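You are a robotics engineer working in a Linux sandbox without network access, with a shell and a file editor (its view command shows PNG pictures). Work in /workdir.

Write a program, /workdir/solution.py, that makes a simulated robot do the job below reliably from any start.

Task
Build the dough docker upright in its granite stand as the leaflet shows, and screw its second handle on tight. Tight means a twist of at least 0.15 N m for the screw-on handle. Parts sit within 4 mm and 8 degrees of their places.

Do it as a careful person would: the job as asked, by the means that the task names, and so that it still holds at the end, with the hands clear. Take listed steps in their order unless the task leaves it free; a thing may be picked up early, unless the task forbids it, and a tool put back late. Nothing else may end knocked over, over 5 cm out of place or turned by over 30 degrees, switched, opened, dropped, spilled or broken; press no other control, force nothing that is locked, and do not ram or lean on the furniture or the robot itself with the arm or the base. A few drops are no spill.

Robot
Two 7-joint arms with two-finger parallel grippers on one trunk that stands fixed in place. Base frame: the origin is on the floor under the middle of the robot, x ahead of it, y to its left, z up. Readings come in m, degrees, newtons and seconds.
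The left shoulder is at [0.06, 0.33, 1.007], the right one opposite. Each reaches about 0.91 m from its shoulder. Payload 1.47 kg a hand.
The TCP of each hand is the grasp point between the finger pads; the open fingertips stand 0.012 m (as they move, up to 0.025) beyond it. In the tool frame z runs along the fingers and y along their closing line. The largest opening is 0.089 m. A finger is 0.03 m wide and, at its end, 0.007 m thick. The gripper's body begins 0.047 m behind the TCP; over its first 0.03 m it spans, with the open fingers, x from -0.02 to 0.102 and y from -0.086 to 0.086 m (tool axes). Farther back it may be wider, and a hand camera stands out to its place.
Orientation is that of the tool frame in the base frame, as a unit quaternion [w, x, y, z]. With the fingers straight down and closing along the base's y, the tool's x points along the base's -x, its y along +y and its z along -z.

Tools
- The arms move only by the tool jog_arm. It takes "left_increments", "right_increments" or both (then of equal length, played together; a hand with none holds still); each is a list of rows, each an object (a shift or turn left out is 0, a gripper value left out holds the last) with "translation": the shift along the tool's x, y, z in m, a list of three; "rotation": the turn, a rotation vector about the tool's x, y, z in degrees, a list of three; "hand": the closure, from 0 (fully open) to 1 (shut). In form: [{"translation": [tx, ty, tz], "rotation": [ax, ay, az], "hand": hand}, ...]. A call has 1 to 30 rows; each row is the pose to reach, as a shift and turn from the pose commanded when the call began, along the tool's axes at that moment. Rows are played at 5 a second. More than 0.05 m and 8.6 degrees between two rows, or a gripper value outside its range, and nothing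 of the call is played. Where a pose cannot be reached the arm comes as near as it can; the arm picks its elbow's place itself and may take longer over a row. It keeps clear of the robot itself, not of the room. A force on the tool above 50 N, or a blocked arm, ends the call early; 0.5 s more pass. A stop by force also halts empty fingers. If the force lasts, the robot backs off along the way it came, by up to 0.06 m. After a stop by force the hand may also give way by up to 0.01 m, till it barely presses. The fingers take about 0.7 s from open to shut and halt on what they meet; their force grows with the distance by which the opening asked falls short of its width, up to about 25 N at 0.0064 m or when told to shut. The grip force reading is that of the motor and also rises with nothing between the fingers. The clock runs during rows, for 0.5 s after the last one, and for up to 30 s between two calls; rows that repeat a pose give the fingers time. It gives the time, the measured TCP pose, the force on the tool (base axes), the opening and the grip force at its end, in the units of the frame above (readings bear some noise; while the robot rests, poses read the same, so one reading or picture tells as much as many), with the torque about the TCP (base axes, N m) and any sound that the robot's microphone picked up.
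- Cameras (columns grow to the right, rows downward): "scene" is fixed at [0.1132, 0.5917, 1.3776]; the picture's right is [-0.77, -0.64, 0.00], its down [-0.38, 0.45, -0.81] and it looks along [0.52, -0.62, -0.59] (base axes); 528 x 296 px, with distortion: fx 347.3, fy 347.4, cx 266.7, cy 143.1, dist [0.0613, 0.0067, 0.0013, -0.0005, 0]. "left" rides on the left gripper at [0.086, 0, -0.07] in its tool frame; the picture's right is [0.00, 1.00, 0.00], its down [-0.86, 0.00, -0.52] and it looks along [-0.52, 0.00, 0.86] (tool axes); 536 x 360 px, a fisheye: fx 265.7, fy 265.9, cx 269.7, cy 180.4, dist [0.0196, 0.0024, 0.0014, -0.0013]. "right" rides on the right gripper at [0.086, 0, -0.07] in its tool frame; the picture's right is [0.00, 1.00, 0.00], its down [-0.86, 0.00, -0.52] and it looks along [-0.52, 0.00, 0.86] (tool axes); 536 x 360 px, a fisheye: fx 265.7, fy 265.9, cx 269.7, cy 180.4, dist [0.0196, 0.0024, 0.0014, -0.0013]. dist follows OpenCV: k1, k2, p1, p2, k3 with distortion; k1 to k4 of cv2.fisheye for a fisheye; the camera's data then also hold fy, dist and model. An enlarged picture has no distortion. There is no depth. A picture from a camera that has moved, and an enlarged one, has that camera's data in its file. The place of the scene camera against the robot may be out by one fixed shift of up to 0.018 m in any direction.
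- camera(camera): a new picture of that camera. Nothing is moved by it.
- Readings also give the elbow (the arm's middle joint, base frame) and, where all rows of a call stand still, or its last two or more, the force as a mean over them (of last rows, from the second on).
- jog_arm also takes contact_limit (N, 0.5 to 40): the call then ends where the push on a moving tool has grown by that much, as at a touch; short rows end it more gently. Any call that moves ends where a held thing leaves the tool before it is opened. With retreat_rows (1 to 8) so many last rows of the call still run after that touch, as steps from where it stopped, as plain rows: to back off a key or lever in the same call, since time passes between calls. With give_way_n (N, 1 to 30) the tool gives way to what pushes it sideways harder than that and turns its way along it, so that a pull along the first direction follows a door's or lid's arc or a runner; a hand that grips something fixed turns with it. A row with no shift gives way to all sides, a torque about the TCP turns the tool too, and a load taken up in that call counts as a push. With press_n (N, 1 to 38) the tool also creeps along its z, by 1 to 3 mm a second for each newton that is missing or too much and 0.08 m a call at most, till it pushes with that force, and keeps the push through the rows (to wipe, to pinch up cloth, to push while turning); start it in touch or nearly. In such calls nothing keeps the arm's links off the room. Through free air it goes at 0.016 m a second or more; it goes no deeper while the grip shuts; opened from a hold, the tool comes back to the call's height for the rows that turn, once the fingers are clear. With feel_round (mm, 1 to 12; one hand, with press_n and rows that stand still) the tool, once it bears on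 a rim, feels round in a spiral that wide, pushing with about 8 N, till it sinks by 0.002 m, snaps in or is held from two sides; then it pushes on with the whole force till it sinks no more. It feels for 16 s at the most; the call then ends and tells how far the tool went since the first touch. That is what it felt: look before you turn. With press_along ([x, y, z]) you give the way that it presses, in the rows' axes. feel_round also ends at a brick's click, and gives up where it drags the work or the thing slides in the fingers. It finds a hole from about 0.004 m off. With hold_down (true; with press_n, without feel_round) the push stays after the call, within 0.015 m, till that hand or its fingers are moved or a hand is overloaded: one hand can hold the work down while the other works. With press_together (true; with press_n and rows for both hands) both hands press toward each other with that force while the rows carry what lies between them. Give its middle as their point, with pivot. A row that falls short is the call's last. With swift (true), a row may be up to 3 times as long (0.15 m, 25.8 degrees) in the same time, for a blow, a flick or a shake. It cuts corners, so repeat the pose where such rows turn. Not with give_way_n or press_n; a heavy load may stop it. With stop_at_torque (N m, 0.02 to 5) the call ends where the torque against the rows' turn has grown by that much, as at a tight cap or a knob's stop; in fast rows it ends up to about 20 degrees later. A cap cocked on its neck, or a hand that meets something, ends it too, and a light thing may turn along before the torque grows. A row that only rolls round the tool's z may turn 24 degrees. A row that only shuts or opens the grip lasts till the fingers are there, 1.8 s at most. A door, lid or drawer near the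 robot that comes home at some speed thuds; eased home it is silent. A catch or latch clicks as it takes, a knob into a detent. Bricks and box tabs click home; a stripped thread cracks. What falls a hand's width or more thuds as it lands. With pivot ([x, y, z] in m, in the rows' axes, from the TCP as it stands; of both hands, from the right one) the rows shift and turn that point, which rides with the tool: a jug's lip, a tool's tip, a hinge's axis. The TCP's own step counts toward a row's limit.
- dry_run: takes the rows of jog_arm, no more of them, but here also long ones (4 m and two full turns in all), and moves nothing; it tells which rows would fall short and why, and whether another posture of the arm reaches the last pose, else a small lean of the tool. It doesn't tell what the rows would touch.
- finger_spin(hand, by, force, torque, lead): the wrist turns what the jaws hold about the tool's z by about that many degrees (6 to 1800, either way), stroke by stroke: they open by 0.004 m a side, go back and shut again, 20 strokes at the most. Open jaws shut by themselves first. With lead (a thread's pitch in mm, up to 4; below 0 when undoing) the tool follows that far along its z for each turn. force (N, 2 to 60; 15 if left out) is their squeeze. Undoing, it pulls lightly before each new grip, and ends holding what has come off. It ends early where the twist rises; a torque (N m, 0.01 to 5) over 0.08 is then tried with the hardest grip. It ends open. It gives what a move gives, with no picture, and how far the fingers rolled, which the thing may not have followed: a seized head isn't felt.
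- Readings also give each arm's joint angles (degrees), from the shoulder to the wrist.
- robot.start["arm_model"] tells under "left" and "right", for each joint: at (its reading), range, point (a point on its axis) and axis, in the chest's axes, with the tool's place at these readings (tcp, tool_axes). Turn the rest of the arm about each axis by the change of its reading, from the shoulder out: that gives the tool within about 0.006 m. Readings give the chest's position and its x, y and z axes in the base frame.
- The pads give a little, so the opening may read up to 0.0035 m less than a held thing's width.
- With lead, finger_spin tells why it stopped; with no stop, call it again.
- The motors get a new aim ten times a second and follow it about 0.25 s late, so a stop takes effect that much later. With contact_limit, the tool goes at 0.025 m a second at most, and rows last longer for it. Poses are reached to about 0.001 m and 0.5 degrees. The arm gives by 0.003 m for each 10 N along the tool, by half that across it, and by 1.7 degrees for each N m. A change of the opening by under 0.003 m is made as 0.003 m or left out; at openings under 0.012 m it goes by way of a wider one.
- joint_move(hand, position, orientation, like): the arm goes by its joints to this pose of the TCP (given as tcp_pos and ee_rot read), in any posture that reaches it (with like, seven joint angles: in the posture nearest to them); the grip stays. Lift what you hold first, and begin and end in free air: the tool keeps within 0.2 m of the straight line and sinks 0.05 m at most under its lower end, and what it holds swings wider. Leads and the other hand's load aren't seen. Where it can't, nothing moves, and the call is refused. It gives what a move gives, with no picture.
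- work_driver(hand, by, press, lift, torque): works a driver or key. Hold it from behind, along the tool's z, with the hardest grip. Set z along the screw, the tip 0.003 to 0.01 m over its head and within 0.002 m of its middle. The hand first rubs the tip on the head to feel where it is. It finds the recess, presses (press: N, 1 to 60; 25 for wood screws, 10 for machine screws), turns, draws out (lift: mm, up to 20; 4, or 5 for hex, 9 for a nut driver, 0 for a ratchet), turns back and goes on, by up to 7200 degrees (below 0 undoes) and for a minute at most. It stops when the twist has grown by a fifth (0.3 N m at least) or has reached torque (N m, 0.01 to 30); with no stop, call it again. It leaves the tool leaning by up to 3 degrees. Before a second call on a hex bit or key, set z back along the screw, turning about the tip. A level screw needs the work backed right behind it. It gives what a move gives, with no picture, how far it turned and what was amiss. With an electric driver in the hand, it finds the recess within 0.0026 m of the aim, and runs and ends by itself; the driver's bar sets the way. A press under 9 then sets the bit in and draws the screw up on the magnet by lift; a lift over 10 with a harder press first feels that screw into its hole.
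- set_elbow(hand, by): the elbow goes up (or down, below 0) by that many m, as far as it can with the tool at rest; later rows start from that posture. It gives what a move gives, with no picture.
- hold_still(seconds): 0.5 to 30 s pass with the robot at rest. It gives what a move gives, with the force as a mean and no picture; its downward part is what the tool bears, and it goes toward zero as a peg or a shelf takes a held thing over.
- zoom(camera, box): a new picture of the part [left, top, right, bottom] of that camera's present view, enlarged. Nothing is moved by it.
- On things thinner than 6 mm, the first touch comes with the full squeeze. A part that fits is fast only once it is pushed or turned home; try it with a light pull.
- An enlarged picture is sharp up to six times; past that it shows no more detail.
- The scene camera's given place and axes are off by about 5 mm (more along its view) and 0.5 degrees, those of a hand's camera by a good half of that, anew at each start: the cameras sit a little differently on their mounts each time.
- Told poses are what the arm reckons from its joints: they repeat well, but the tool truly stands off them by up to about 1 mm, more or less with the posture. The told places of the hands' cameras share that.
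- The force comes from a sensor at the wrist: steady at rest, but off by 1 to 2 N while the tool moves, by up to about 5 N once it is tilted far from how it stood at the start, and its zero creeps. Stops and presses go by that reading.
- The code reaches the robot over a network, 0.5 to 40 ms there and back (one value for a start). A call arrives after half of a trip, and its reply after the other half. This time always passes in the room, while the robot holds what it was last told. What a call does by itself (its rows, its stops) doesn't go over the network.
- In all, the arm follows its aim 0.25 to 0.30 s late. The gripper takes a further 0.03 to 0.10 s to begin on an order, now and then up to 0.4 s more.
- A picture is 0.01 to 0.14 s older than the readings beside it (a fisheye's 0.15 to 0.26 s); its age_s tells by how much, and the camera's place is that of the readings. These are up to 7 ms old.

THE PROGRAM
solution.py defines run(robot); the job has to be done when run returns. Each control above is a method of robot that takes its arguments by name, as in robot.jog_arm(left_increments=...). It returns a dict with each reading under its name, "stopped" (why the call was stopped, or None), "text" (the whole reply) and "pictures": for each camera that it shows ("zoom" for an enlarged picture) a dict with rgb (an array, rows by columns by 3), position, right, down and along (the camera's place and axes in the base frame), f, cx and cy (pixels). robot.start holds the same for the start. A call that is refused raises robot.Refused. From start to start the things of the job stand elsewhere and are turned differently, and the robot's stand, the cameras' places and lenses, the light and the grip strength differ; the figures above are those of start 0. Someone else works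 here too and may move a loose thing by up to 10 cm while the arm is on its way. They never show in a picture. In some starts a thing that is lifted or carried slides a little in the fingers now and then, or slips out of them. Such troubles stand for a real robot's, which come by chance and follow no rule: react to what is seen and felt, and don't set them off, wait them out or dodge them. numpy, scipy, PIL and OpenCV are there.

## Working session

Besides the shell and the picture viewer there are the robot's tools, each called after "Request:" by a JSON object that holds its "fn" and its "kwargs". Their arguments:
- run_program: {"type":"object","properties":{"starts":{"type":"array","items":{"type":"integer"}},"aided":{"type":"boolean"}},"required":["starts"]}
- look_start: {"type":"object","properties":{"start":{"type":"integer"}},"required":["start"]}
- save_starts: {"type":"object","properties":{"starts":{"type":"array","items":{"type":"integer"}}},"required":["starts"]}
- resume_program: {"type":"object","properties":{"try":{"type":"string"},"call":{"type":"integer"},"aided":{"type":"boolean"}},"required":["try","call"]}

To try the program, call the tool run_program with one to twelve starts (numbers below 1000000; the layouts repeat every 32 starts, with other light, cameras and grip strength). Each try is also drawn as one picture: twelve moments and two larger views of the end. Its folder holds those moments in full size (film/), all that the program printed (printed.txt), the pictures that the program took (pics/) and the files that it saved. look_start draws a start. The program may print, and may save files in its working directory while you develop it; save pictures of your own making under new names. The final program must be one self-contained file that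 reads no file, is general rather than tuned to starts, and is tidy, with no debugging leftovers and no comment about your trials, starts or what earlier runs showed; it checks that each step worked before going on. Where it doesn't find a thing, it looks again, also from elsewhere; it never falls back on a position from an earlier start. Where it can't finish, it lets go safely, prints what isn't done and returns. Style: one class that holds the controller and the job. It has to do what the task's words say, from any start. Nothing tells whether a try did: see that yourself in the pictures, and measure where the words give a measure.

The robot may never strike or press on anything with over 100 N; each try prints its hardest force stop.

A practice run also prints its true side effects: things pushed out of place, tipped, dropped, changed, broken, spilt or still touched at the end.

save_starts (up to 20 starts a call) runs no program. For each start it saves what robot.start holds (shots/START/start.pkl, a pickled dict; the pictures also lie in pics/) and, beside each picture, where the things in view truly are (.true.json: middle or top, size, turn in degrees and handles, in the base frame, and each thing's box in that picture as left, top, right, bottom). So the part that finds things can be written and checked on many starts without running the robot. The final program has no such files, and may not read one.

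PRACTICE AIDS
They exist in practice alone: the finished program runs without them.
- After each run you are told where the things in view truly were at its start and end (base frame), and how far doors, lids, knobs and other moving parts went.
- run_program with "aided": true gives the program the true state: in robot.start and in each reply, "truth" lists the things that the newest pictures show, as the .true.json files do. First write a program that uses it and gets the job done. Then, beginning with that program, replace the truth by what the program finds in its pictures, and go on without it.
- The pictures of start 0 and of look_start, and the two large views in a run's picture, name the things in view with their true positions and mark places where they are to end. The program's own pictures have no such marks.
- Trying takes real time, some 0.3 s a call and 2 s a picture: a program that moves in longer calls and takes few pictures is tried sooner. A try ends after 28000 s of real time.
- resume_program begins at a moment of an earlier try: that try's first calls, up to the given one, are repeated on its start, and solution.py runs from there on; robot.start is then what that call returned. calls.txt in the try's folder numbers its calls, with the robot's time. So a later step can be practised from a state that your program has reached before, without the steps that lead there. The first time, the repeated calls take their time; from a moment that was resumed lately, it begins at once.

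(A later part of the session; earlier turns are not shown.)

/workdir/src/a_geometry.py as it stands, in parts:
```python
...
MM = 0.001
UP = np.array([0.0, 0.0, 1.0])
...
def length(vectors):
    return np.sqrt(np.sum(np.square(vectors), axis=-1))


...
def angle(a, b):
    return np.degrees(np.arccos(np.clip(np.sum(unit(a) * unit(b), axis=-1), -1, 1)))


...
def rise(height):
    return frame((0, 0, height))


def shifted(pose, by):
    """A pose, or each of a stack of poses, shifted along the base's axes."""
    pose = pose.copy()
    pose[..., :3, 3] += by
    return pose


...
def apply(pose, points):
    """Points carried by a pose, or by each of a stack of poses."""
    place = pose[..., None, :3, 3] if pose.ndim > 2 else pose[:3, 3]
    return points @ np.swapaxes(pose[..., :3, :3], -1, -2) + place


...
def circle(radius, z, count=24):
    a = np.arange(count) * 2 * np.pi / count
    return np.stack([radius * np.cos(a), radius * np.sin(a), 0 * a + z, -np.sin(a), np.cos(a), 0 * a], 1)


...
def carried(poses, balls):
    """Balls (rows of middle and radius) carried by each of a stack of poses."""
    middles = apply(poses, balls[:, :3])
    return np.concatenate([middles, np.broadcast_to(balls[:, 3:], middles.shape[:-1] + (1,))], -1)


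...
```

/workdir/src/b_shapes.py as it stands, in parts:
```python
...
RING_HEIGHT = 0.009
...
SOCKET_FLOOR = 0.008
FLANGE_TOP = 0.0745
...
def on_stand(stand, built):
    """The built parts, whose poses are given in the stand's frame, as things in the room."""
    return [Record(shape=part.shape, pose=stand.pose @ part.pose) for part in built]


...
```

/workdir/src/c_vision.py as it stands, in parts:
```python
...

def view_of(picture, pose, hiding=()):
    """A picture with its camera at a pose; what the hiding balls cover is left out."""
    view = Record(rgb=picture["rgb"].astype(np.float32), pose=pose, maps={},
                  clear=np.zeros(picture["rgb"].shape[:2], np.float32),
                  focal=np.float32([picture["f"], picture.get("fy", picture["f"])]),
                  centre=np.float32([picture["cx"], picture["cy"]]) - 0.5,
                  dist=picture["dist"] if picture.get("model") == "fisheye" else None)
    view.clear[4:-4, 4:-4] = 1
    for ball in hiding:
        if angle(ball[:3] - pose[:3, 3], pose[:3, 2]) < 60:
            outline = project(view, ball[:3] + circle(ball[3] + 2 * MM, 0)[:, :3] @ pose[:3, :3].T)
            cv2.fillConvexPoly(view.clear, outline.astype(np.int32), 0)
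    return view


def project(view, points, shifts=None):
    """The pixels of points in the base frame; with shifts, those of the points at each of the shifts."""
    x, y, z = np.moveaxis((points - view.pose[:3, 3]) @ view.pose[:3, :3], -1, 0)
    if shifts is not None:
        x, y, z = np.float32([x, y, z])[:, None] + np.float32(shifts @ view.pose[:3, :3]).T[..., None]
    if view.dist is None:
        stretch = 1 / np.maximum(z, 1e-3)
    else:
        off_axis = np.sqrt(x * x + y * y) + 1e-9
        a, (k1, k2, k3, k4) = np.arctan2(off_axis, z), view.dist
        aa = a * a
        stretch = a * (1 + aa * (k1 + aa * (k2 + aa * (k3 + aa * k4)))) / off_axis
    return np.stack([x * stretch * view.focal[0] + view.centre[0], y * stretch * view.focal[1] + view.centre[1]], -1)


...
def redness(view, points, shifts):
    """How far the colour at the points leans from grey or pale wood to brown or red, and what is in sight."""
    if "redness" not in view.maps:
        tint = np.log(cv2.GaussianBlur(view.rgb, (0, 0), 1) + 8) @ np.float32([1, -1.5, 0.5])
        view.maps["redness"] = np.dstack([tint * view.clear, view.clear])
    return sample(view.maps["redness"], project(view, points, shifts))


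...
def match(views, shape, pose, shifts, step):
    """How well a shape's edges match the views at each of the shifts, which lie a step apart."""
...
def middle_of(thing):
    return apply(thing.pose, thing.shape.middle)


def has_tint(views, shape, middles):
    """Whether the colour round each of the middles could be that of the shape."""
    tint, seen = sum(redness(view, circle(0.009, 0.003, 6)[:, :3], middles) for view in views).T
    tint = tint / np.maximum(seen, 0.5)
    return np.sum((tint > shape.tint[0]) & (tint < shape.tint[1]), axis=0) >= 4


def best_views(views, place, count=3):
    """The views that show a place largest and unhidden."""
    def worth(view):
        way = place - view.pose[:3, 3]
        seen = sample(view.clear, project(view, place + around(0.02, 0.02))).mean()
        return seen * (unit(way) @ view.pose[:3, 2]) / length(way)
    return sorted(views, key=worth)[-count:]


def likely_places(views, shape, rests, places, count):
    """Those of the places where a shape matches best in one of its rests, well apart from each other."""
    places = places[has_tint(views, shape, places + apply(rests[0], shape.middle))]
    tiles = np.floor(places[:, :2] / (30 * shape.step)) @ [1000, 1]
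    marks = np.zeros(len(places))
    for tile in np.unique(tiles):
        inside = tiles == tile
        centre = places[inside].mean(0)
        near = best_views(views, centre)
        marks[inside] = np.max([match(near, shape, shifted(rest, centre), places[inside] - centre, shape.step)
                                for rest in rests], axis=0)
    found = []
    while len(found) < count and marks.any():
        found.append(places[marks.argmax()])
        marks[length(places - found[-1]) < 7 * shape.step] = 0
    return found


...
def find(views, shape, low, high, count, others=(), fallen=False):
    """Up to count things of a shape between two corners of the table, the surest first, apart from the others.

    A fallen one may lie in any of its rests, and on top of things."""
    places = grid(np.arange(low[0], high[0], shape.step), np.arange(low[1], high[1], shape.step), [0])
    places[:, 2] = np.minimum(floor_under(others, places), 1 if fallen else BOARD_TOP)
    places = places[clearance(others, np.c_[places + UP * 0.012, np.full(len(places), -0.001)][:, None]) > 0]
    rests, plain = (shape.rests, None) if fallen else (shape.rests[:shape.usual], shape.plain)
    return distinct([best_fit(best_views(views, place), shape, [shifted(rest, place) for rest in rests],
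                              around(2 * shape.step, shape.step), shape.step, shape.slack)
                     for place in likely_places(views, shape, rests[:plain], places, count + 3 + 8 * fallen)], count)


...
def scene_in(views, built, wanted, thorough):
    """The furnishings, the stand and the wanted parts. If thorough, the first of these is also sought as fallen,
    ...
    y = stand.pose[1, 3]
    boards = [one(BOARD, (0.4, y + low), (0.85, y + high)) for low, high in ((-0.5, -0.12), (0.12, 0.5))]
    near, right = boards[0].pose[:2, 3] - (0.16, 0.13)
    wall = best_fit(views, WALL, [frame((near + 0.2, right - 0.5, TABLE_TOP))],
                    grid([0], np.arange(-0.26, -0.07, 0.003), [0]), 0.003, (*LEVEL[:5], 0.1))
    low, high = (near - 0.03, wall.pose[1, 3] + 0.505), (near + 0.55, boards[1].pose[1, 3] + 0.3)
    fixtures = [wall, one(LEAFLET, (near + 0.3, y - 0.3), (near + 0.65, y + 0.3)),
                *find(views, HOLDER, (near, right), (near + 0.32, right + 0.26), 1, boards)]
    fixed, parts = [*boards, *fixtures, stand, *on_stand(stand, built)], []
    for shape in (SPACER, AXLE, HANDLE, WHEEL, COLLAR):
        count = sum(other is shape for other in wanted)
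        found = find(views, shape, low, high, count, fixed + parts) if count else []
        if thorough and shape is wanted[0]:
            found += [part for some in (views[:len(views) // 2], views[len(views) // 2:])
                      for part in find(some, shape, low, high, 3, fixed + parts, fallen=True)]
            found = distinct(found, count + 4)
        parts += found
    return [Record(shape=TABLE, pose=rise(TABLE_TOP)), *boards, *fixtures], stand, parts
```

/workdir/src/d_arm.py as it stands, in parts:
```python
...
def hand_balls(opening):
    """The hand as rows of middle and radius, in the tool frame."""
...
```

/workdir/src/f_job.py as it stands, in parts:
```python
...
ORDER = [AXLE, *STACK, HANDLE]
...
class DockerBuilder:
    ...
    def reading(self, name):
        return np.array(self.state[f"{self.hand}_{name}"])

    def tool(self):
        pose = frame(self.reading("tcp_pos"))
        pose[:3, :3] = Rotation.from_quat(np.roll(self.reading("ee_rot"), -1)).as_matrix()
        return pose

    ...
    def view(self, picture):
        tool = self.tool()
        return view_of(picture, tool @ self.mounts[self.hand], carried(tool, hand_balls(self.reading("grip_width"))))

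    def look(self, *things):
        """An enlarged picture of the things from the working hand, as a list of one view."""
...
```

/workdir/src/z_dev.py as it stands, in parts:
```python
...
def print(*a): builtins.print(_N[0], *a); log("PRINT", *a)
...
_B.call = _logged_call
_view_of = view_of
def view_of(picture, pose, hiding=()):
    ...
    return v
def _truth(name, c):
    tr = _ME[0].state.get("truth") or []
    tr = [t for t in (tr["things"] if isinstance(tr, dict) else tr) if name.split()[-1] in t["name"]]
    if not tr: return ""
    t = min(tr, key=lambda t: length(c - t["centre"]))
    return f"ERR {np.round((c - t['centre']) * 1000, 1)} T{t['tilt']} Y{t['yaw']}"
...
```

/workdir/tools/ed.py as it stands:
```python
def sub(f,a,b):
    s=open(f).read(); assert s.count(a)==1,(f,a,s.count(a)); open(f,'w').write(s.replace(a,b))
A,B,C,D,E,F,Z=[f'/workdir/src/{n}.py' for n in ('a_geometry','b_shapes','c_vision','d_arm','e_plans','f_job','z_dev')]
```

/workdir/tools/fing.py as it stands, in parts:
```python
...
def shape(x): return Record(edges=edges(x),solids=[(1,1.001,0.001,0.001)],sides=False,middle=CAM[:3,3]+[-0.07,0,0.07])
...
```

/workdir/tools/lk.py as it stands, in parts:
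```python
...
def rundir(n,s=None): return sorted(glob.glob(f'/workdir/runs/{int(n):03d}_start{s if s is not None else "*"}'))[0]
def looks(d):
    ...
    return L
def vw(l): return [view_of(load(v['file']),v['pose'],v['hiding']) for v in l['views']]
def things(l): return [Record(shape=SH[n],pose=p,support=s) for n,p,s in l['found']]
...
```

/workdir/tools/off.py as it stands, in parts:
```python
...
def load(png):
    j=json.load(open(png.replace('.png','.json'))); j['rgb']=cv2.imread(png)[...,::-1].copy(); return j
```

```bash
cd /workdir/tools; cat >> ed.py <<'E'
def cut(f,a,b,new):
    s=open(f).read(); i=s.index(a); j=s.index(b,i) if b else len(s); open(f,'w').write(s[:i]+new+s[j:])
E
python - <<'E'
from ed import *
sub(C,"np.c_[places + UP * 0.012, np.full(len(places), -0.001)][:, None]) > 0]","np.c_[places + UP * 0.006, np.zeros(len(places))][:, None]) > 0]")
cut(C,'def has_tint','def best_views','''def has_tint(views, shape, pose, shifts):
    """Whether the colour round a shape's middle could be its own, at each of the shifts."""
    points = apply(pose, shape.middle + circle(0.009, 0, 6)[:, :3])
    tint, seen = sum(redness(view, points, shifts) for view in views).T
    tint = tint / np.maximum(seen, 0.5)
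    return np.sum((tint > shape.tint[0]) & (tint < shape.tint[1]), axis=0) >= 4


''')
cut(C,'    places = places[has_tint','    found = []\n','''    tiles = np.floor(places[:, :2] / (30 * shape.step)) @ [1000, 1]
    marks = np.zeros(len(places))
    for tile in np.unique(tiles):
        inside = np.flatnonzero(tiles == tile)
        centre = places[inside].mean(0)
        near = best_views(views, centre)
        for pose in shifted(np.array(rests), centre):
            some = inside[has_tint(near, shape, pose, places[inside] - centre)]
            if len(some):
                marks[some] = np.maximum(marks[some], match(near, shape, pose, places[some] - centre, shape.step))
''')
cut(C,'def view_of','def project','''def view_of(picture, pose):
    """A picture with its camera at a pose."""
    view = Record(rgb=picture["rgb"].astype(np.float32), pose=pose, maps={},
                  clear=np.zeros(picture["rgb"].shape[:2], np.float32),
                  focal=np.float32([picture["f"], picture.get("fy", picture["f"])]),
                  centre=np.float32([picture["cx"], picture["cy"]]) - 0.5,
                  dist=picture["dist"] if picture.get("model") == "fisheye" else None)
    view.clear[4:-4, 4:-4] = 1
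    return view


def masked(view, balls):
    """A view without what some balls cover."""
    view = Record(**{**vars(view), "clear": view.clear.copy(), "maps": {}})
    for ball in balls:
        if angle(ball[:3] - view.pose[:3, 3], view.pose[:3, 2]) < 60:
            outline = project(view, ball[:3] + circle(ball[3] + 2 * MM, 0)[:, :3] @ view.pose[:3, :3].T)
            cv2.fillConvexPoly(view.clear, outline.astype(np.int32), 0)
    return view


''')
sub(C,'''    fixed, parts = [*boards, *fixtures, stand, *on_stand(stand, built)], []
''','''    docker = on_stand(stand, built)
    views = [masked(view, [np.r_[middle_of(part), part.shape.solids[0][2]] for part in docker]) for view in views]
    fixed, parts = [*boards, *fixtures, stand, *docker], []
''')
sub(F,'''        tool = self.tool()
        return view_of(picture, tool @ self.mounts[self.hand], carried(tool, hand_balls(self.reading("grip_width"))))
''','''        tool = self.tool()
        hand = carried(tool, hand_balls(self.reading("grip_width")))
        return masked(view_of(picture, tool @ self.mounts[self.hand]), hand)
''')
cut(Z,'_view_of = view_of','def _truth','''_view_of = view_of; _masked = masked
def view_of(picture, pose):
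    v = _view_of(picture, pose); v.number = _N[0]; v.hiding = ()
    return v
def masked(view, balls):
    v = _masked(view, balls); v.hiding = balls
    return v
''')
s=open('lk.py').read().replace("view_of(load(v['file']),v['pose'],v['hiding'])","masked(view_of(load(v['file']),v['pose']),v['hiding'])"); open('lk.py','w').write(s)
E
cat > t14.py <<'E'
from t9 import *
# re-run surveys: RUN.START:index:built:thorough
def builtlist(n):
    b=[]
    for s in ORDER[:n]: b.append(Record(shape=s,pose=rise(SOCKET_FLOOR+(FLANGE_TOP+RING_HEIGHT*(len(b)-1) if b else 0))))
    return b
if __name__=='__main__':
  for a in sys.argv[1:]:
    run,i,n,th=a.split(':'); L=looks(rundir(*run.split('.'))); l=[l for l in L if l['kind']=='scene_in'][int(i)]
    t0=time.time(); room,stand,parts=scene_in(vw(l),builtlist(int(n)),ORDER[int(n):],int(th))
    print(a,'%.0fs'%(time.time()-t0)); old=things(l)
    for t in room[1:]+[stand]+parts:
        o=[x for x in old if x.shape is t.shape and length(middle_of(x)-middle_of(t))<0.012]
        print('  ',t.shape.name.split()[-1],middle_of(t).round(3),'%.2f'%t.support,'tilt %.0f'%angle(t.pose[:3,2],UP),'was %.2f %s'%(o[0].support,((middle_of(t)-middle_of(o[0]))*1000).round()) if o else 'NEW')
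E
python t14.py 20.3:-3:13:1 > ../out/o1.txt & python t14.py 20.7:-3:13:1 > ../out/o2.txt; wait; cat ../out/o1.txt ../out/o2.txt
```

```text
20.3:-3:13:1 211s
   board [ 0.691 -0.413  0.743] 0.69 tilt 0 was 0.69 [ 0. -0.  0.]
   board [0.689 0.216 0.744] 0.77 tilt 0 was 0.77 [-0.  0.  0.]
   wall [ 0.731 -1.192  1.74 ] 0.75 tilt 0 was 0.75 [0. 0. 0.]
   leaflet [ 0.978 -0.057  0.875] 0.78 tilt 30 was 0.76 [0. 0. 0.]
   holder [ 0.791 -0.482  0.762] 0.62 tilt 0 was 0.59 [-0.  0.  0.]
   stand [ 0.705 -0.112  0.761] 0.58 tilt 0 was 0.60 [ 0. -0. -0.]
   handle [ 0.756 -0.291  0.761] 0.67 tilt 87 was 0.64 [0. 0. 1.]
   wheel [ 0.693 -0.643  0.745] 0.96 tilt 29 NEW
   wheel [0.503 0.381 0.769] 0.94 tilt 73 NEW
   wheel [0.503 0.465 0.769] 0.94 tilt 72 NEW
   wheel [0.503 0.112 0.769] 0.91 tilt 74 NEW
   wheel [ 0.504 -0.001  0.768] 0.86 tilt 72 NEW
   collar [ 0.546 -0.55   0.746] 0.66 tilt 24 was 0.55 [-0. -4. -5.]
20.7:-3:13:1 218s
   board [ 0.536 -0.244  0.743] 0.68 tilt 0 was 0.68 [ 0. -0.  0.]
   board [0.54  0.366 0.743] 0.77 tilt 0 was 0.77 [ 0. -0. -0.]
   wall [ 0.576 -1.045  1.74 ] 0.78 tilt 0 was 0.78 [ 0. -0.  0.]
   leaflet [0.82  0.03  0.873] 0.81 tilt 30 was 0.82 [0. 0. 0.]
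   holder [ 0.636 -0.314  0.762] 0.59 tilt 0 was 0.58 [-0.  1.  1.]
   stand [0.532 0.076 0.761] 0.63 tilt 0 was 0.66 [0. 0. 0.]
   handle [ 0.717 -0.238  0.757] 0.73 tilt 83 was 0.71 [ 0.  0. -0.]
   wheel [0.358 0.032 0.762] 0.95 tilt 57 NEW
   wheel [0.486 0.08  0.811] 0.94 tilt 71 NEW
   wheel [ 0.362 -0.148  0.762] 0.93 tilt 51 NEW
   wheel [0.378 0.56  0.769] 0.93 tilt 80 NEW
   wheel [0.697 0.604 0.745] 0.93 tilt 29 NEW
   collar [ 0.494 -0.402  0.743] 0.61 tilt 5 was 0.56 [-2. -2. -6.]
```

```bash
cd /workdir; ls; wc -l src/*; cat tools/ed.py; cat tools/build.py
```

```text
lib0.py
old
out
pics
runs
shots
solution.py
src
start0
tools
  150 src/a_geometry.py
  167 src/b_shapes.py
  307 src/c_vision.py
   86 src/d_arm.py
  175 src/e_plans.py
  535 src/f_job.py
   70 src/z_dev.py
 1490 total
def sub(f,a,b):
    s=open(f).read(); assert s.count(a)==1,(f,a,s.count(a)); open(f,'w').write(s.replace(a,b))
A,B,C,D,E,F,Z=[f'/workdir/src/{n}.py' for n in ('a_geometry','b_shapes','c_vision','d_arm','e_plans','f_job','z_dev')]
def cut(f,a,b,new):
    s=open(f).read(); i=s.index(a); j=s.index(b,i) if b else len(s); open(f,'w').write(s[:i]+new+s[j:])
import glob,sys
fs=sorted(glob.glob('/workdir/src/[a-y]_*.py'))+(['/workdir/src/z_dev.py'] if 'dev' in sys.argv else [])+[a for a in sys.argv[1:] if a.endswith('.py')]
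s=''.join(open(f).read() for f in fs)
compile(s,'solution.py','exec'); open('/workdir/solution.py','w').write(s); print(len(s.splitlines()),'lines')
```

```bash
cd /workdir; cat src/a_geometry.py src/b_shapes.py
```

```text
"""Builds the dough docker in its granite stand and screws the second handle on.

The hand cameras find each part by laying a model's edges on the pictures. Every move of a part is planned
as a whole, from grasp to release, against the arm's reach and the things around it, and is checked afterwards.
Lengths are in metres, angles in degrees, and poses are 4 x 4 matrices in the base frame."""
from contextlib import suppress
from types import SimpleNamespace as Record

import cv2
import numpy as np
from scipy.sparse.csgraph import dijkstra
from scipy.spatial.transform import Rotation

MM = 0.001
UP = np.array([0.0, 0.0, 1.0])


# ------------------------------------------------------------------------------------------------ geometry
def length(vectors):
    return np.sqrt(np.sum(np.square(vectors), axis=-1))


def unit(vectors):
    return vectors / (length(vectors)[..., None] + 1e-12)


def angle(a, b):
    return np.degrees(np.arccos(np.clip(np.sum(unit(a) * unit(b), axis=-1), -1, 1)))


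def heading(direction):
    return np.degrees(np.arctan2(direction[1], direction[0]))


def grid(*axes):
    return np.stack(np.meshgrid(*axes, indexing="ij"), -1).reshape(-1, len(axes)).astype(float)


def frame(place=(0, 0, 0), turn=(0, 0, 0)):
    """A pose from a place and a rotation vector."""
    pose = np.eye(4)
    pose[:3, :3] = cv2.Rodrigues(np.radians(np.asarray(turn, float)))[0]
    pose[:3, 3] = place
    return pose


def turn_of(pose):
    return Rotation.from_matrix(pose[..., :3, :3]).as_rotvec(degrees=True)


def spin(degrees):
    return frame(turn=(0, 0, degrees))


def pitch(degrees):
    return frame(turn=(0, degrees, 0))


def rise(height):
    return frame((0, 0, height))


def shifted(pose, by):
    """A pose, or each of a stack of poses, shifted along the base's axes."""
    pose = pose.copy()
    pose[..., :3, 3] += by
    return pose


def relative(pose, other):
    """The other pose as seen from the first."""
    return np.linalg.inv(pose) @ other


def rolled_like(pose, other):
    """A pose turned about its own z axis to agree with another."""
    return pose @ spin(turn_of(relative(pose, other))[2])


def line(start, end, step, turn_step):
    """Poses from just after the start to the end, at most a step and a turn apart."""
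    change = relative(start, end)
    shift, turn = change[:3, 3], turn_of(change)
    count = int(max(length(shift) / step, length(turn) / turn_step)) + 1
    return [start @ frame(shift * share, turn * share) for share in np.arange(1, count + 1) / count]


def apply(pose, points):
    """Points carried by a pose, or by each of a stack of poses."""
    place = pose[..., None, :3, 3] if pose.ndim > 2 else pose[:3, 3]
    return points @ np.swapaxes(pose[..., :3, :3], -1, -2) + place


def downward(place, yaw, tilt):
    """A tool pose with the camera's side toward the yaw and the fingers tilted that way from straight down."""
    return frame(place, (0, 0, yaw)) @ frame(turn=(180, 0, 0)) @ pitch(tilt)


def polyline(corners, step):
    """Points along a line through the corners, and its direction at each: rows of six."""
    rows = []
    for a, b in zip(np.array(corners[:-1], float), np.array(corners[1:], float)):
        count = max(1, round(length(b - a) / step))
        rows += [np.r_[a + (b - a) * (i + 0.5) / count, unit(b - a)] for i in range(count)]
    return np.array(rows)


def circle(radius, z, count=24):
    a = np.arange(count) * 2 * np.pi / count
    return np.stack([radius * np.cos(a), radius * np.sin(a), 0 * a + z, -np.sin(a), np.cos(a), 0 * a], 1)


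def rectangle(half_x, half_y, z, count=32):
    corners = [(x * half_x, y * half_y, z) for x, y in ((1, 1), (-1, 1), (-1, -1), (1, -1), (1, 1))]
    return polyline(corners, 4 * (half_x + half_y) / count)


def moved(pose, rows):
    """Rows of point and direction, carried by a pose."""
    return np.c_[apply(pose, rows[:, :3]), rows[:, 3:] @ pose[:3, :3].T]


def distance_outside(solids, points):
    """The signed distance of points from a stack of prisms: discs, and blocks with sharp or rounded edges."""
    nearest = np.inf
    for bottom, top, half_x, half_y, corner in solids:
        rounding = corner * (corner < half_x)
        x, y = np.abs(points[..., 0]) - half_x + corner, np.abs(points[..., 1]) - half_y + corner
        side = np.hypot(np.maximum(x, 0), np.maximum(y, 0)) + np.minimum(np.maximum(x, y), 0) - corner + rounding
        end = np.maximum(bottom - points[..., 2], points[..., 2] - top) + rounding
        outside = np.hypot(np.maximum(side, 0), np.maximum(end, 0))
        nearest = np.minimum(nearest, outside + np.minimum(np.maximum(side, end), 0) - rounding)
    return nearest


def carried(poses, balls):
    """Balls (rows of middle and radius) carried by each of a stack of poses."""
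    middles = apply(poses, balls[:, :3])
    return np.concatenate([middles, np.broadcast_to(balls[:, 3:], middles.shape[:-1] + (1,))], -1)


def clearance(things, balls):
    """For each set of balls: the least gap to any of the things, less the berth that is kept from it."""
    least = np.full(balls.shape[:-2], np.inf)
    for thing in things:
        gaps = distance_outside(thing.shape.solids, apply(np.linalg.inv(thing.pose), balls[..., :3])) - balls[..., 3]
        least = np.minimum(least, gaps.min(-1) - thing.shape.berth)
    return least


# ------------------------------------------------------------------------------------------------ the things
TABLE_TOP = 0.74
BOARD_TOP = 0.748
RING_HEIGHT = 0.009
STAND_HEIGHT = 0.042
SOCKET_FLOOR = 0.008
FLANGE_TOP = 0.0745
AXLE_LENGTH = 0.2105
AXLE_TIP = SOCKET_FLOOR + AXLE_LENGTH
THREAD_PITCH = 0.00125
FULL_TURNS = 6
TUMBLING = (0.005, 0.005, 0.003, 10, 10, 10)
SLIDING = (0.01, 0.01, 0.001, 0.3, 0.3, 5)
LEVEL = (0.005, 0.005, 0.0001, 0.03, 0.03, 8)


def disc(bottom, top, radius):
    return bottom, top, radius, radius, radius


def block(bottom, top, half_x, half_y, corner=0.0):
    return bottom, top, half_x, half_y, corner


def curved_edges(bottom, top, half_x, half_y, corner):
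    """A prism's upright edges and, on a block with rounded corners, its level ones too.

    Rows: a point on the edge's core, its direction, the way out of the prism, and the radius."""
    core_x, core_y, rounded = half_x - corner, half_y - corner, 0 < corner < half_x
    low, high = bottom + corner * rounded, top - corner * rounded
    rows = []
    for x, y in grid((-1, 1), (-1, 1)):
        step = max(0.003, (high - low) / 60)
        lines = [([(x * core_x, y * core_y, low), (x * core_x, y * core_y, high)], (x, y, 0))]
        if rounded:
            z = high if y > 0 else low
            lines += [([(x * core_x, -core_y, z), (x * core_x, core_y, z)], (x, 0, y)),
                      ([(-core_x, x * core_y, z), (core_x, x * core_y, z)], (0, x, y))]
        rows += [np.r_[row, unit(np.array(out)), corner] for ends, out in lines for row in polyline(ends, step)]
    return np.array(rows)


def shape_of(name, solids, marks=(), rests=(), **traits):
    """A rigid thing: prisms stacked along its z axis, and the edges by which a camera finds it.

    Rests are the ways it may lie with its middle over the origin: the plain ones do to spot it at the search step,
    and those beyond the usual ones come only of a fall. Leans and rolls are the turns that are tried on a close look,
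    which is best taken at one of the slants to its axis. Slack is how far a fit may stray from its start, tint is
    the range of its redness, berth is the gap that the robot keeps from it, and parts may lie on its top."""
    shape = Record(name=name, solids=solids, middle=np.array([0, 0, (solids[0][0] + solids[0][1]) / 2]), plain=None,
                   usual=None, step=0.004, leans=(0, -18, 18), rolls=(0,), slants=(0, 20), slack=TUMBLING, tint=(-9, 9),
                   berth=0.001, top=None, outlined=True)
    vars(shape).update(traits)
    rims, curves, balls = [], [np.zeros((0, 10))], []
    for solid in solids:
        bottom, top, half_x, half_y, corner = solid
        count, inset = int(np.clip(half_x / 0.0004, 12, 48)), 0.15 * MM
        ends = [circle(half_x - inset, z, count) if corner == half_x else
                rectangle(half_x - inset, half_y - inset, z, count) for z in (bottom + inset, top - inset)]
        rims += [] if 0 < corner < half_x else ends
        curves.append(curved_edges(*solid))
        radius = min(half_x, (top - bottom) / 2)
        balls += [(0, 0, z, radius) for z in np.linspace(bottom + radius, top - radius, 1 + int((top - bottom) / 0.012))]
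        balls += list(np.vstack(ends)[::3, :4] * [1, 1, 1, 0])
    shape.edges = np.vstack([*marks, *(rims if shape.outlined else [])])
    shape.curves = np.vstack(curves if shape.outlined else curves[:1])
    shape.balls = np.array(balls)
    shape.rests = [rest @ frame(-shape.middle) for rest in rests]
    return shape


def postures(height, leans, headings, spins=(0,)):
    """Poses over the origin whose z axis leans by each of the leans toward each of the headings."""
    return [frame((0, 0, height), (0, 0, heading)) @ pitch(lean) @ spin(turn)
            for lean in leans for heading in headings for turn in spins]


def ring_shape(name, radius, marks, spins=(0,), **traits):
    rests = postures(0.0045, [0], [0], spins) + postures(0.005, [22], range(0, 360, 45), spins)
    steep = [rest for lean in (45, 75) for rest in
             postures(radius * np.sin(np.radians(lean)) + 0.002, [lean], range(0, 360, 30), spins)]
    return shape_of(name, [disc(0, RING_HEIGHT, radius)], marks, rests + steep, plain=len(spins), usual=len(rests),
                    **traits)


def spiked_outline():
    tooth = polyline([(0.0209, -0.0024, 0.0085), (0.0279, -0.0011, 0.008), (0.0279, 0.0011, 0.008),
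                      (0.0209, 0.0024, 0.0085)], 0.003)
    web = circle(0.0209, 0.0087, 36)[1:3]
    return np.vstack([moved(spin(a), np.vstack([tooth, web])) for a in range(0, 360, 30)])


def rod_shape(name, solids, usual, fallen, **traits):
    usual = postures(0.014, [90], range(0, 360, 10)) + usual
    return shape_of(name, solids, rests=usual + fallen, usual=len(usual), plain=len(usual), rolls=(0, -30, 30),
                    slants=(40, 140), tint=(0.09, 0.4), **traits)


WHEEL = ring_shape("spiked wheel", 0.028, [spiked_outline(), circle(0.0055, 0.0087)], (0, -10, 10), outlined=False,
                   rolls=range(-15, 15, 3), tint=(-9, 0.12))
SPACER = ring_shape("red spacer", 0.015, [circle(0.0058, 0.0087)], tint=(0.2, 9), step=0.003)
COLLAR = ring_shape("steel collar", 0.01585, [circle(0.0060, 0.0088)], tint=(-9, 0.12), step=0.003)
HANDLE = rod_shape("screw-on handle", [block(0.012, 0.070, 0.013, 0.013, 0.003), disc(0, 0.012, 0.014)],
                   postures(0.041, [0], range(0, 90, 15)) + postures(0.029, [180], range(0, 90, 15)),
                   postures(0.036, [25, 50, 130, 155], range(0, 360, 20)), leans=range(-12, 13, 6), berth=0.002)
AXLE = rod_shape("axle", [block(0, 0.068, 0.013, 0.013, 0.003), disc(0.068, FLANGE_TOP, 0.016),
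                          disc(FLANGE_TOP, 0.201, 0.005), disc(0.201, AXLE_LENGTH, 0.0036)],
                 postures(0.034, [0], range(0, 90, 15)) + postures(0.032, [30, 45, 60], range(-135, -40, 10)),
                 postures(0.025, [60, 75, 105], range(0, 360, 10)), leans=range(-12, 13, 3), berth=0.003)
STAND = shape_of("granite stand", [block(0, STAND_HEIGHT, 0.06, 0.06)], [rectangle(0.0154, 0.0154, STAND_HEIGHT)],
                 postures(0.021, [0], range(0, 90, 6)), step=0.008, slack=LEVEL, berth=0.003,
                 top=TABLE_TOP + STAND_HEIGHT)
HOLDER = shape_of("wooden holder", [block(0, 0.028, 0.027, 0.027)], [rectangle(0.0145, 0.0145, 0.028)],
                  postures(0.014, [0], range(0, 90, 15)), slack=SLIDING, berth=0.003, top=BOARD_TOP + 0.028)
BOARD = shape_of("board", [block(-0.008, 0, 0.16, 0.13)], [rectangle(0.16, 0.13, 0, 80)],
                 postures(0.004, [0], [0]), step=0.008, slack=SLIDING, top=BOARD_TOP, outlined=False)
LEAFLET = shape_of("leaflet", [block(0, 0.3, 0.002, 0.21)],
                   [moved(frame((-0.002, -0.125, 0.046)) @ pitch(90), rectangle(0.034, 0.034, 0, 48)),
                    moved(frame((-0.002, 0, 0.149)) @ pitch(90), rectangle(0.149, 0.21, 0, 48))],
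                   postures(0.134, [30], range(-15, 16, 3)), step=0.008, slack=SLIDING, berth=0.004,
                   outlined=False)
WALL = shape_of("wall", [block(0, 2, 2, 0.5)], [polyline([(-0.2, 0.5, 0), (0.2, 0.5, 0)], 0.005)], berth=0.012,
                outlined=False)
TABLE = shape_of("table", [block(-0.1, 0, 2, 2)])
PILLAR = shape_of("part of the waiting arm", [disc(0, 0.6, 0.09)], berth=0.015)
FINGERS = shape_of("open fingers", [disc(-0.001, 0.001, 0.001)], outlined=False, slack=[0.003] * 3 + [0.3] * 3, marks=[
    polyline(np.array(line) * [MM, side * MM, MM], 0.7 * MM) for side in (-1, 1) for line in (
        [(-14.7, 44.4, -24), (-14.7, 44.4, 6)], [(-10, 44.4, 10.65), (11, 44.4, 10.65)],
        [(16.7, 50.8, -1.6), (16.7, 50.8, 8.4)], [(15.1, 47.4, 10.4), (15.1, 50.4, 10.4)],
        [(15.5, 52.7, -19.6), (15.5, 52.7, -7.6)])])

STACK = [WHEEL, SPACER] * 6 + [WHEEL, COLLAR]


def on_stand(stand, built):
    """The built parts, whose poses are given in the stand's frame, as things in the room."""
    return [Record(shape=part.shape, pose=stand.pose @ part.pose) for part in built]


def beyond(things, points):
    """How far points lie outside the nearest of some blocks, seen from above; negative over one."""
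    return np.min([distance_outside([block(-1, 1, *thing.shape.solids[0][2:4])], apply(np.linalg.inv(thing.pose), points))
                   for thing in things], axis=0)


def floor_under(things, points):
    """The height of the table, or of what stands on it, under each of the points."""
    tops = [np.where(beyond([thing], points) < 0, thing.shape.top, 0) for thing in things if thing.shape.top]
    return np.max([np.full(len(points), TABLE_TOP), *tops], axis=0)


def beyond_boards(things, points):
    return beyond([thing for thing in things if thing.shape is BOARD], points)


def ring_rest(ring, things, outward):
    """The pose in which a ring would rest a little further outward: level, or tipped over a board's edge."""
    middle, radius = apply(ring.pose, ring.shape.middle), ring.shape.solids[0][2]
    gaps = beyond_boards(things, middle + MM * np.vstack([np.zeros(3), np.eye(3)]))
    gap, out = gaps[0] + outward, unit(gaps[1:] - gaps[0])
    floor = floor_under(things, (middle + outward * out)[None])[0]
    lean = np.arctan((BOARD_TOP - TABLE_TOP) / (gap + 0.83 * radius)) if gap < radius and floor == TABLE_TOP else 0
    height = floor + radius * np.sin(lean) + RING_HEIGHT / 2 * np.cos(lean)
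    tipped = frame((*middle[:2], height), np.degrees(lean) * np.cross(UP, out))
    return tipped @ spin(heading(ring.pose[:3, 0])) @ frame(-ring.shape.middle)
```

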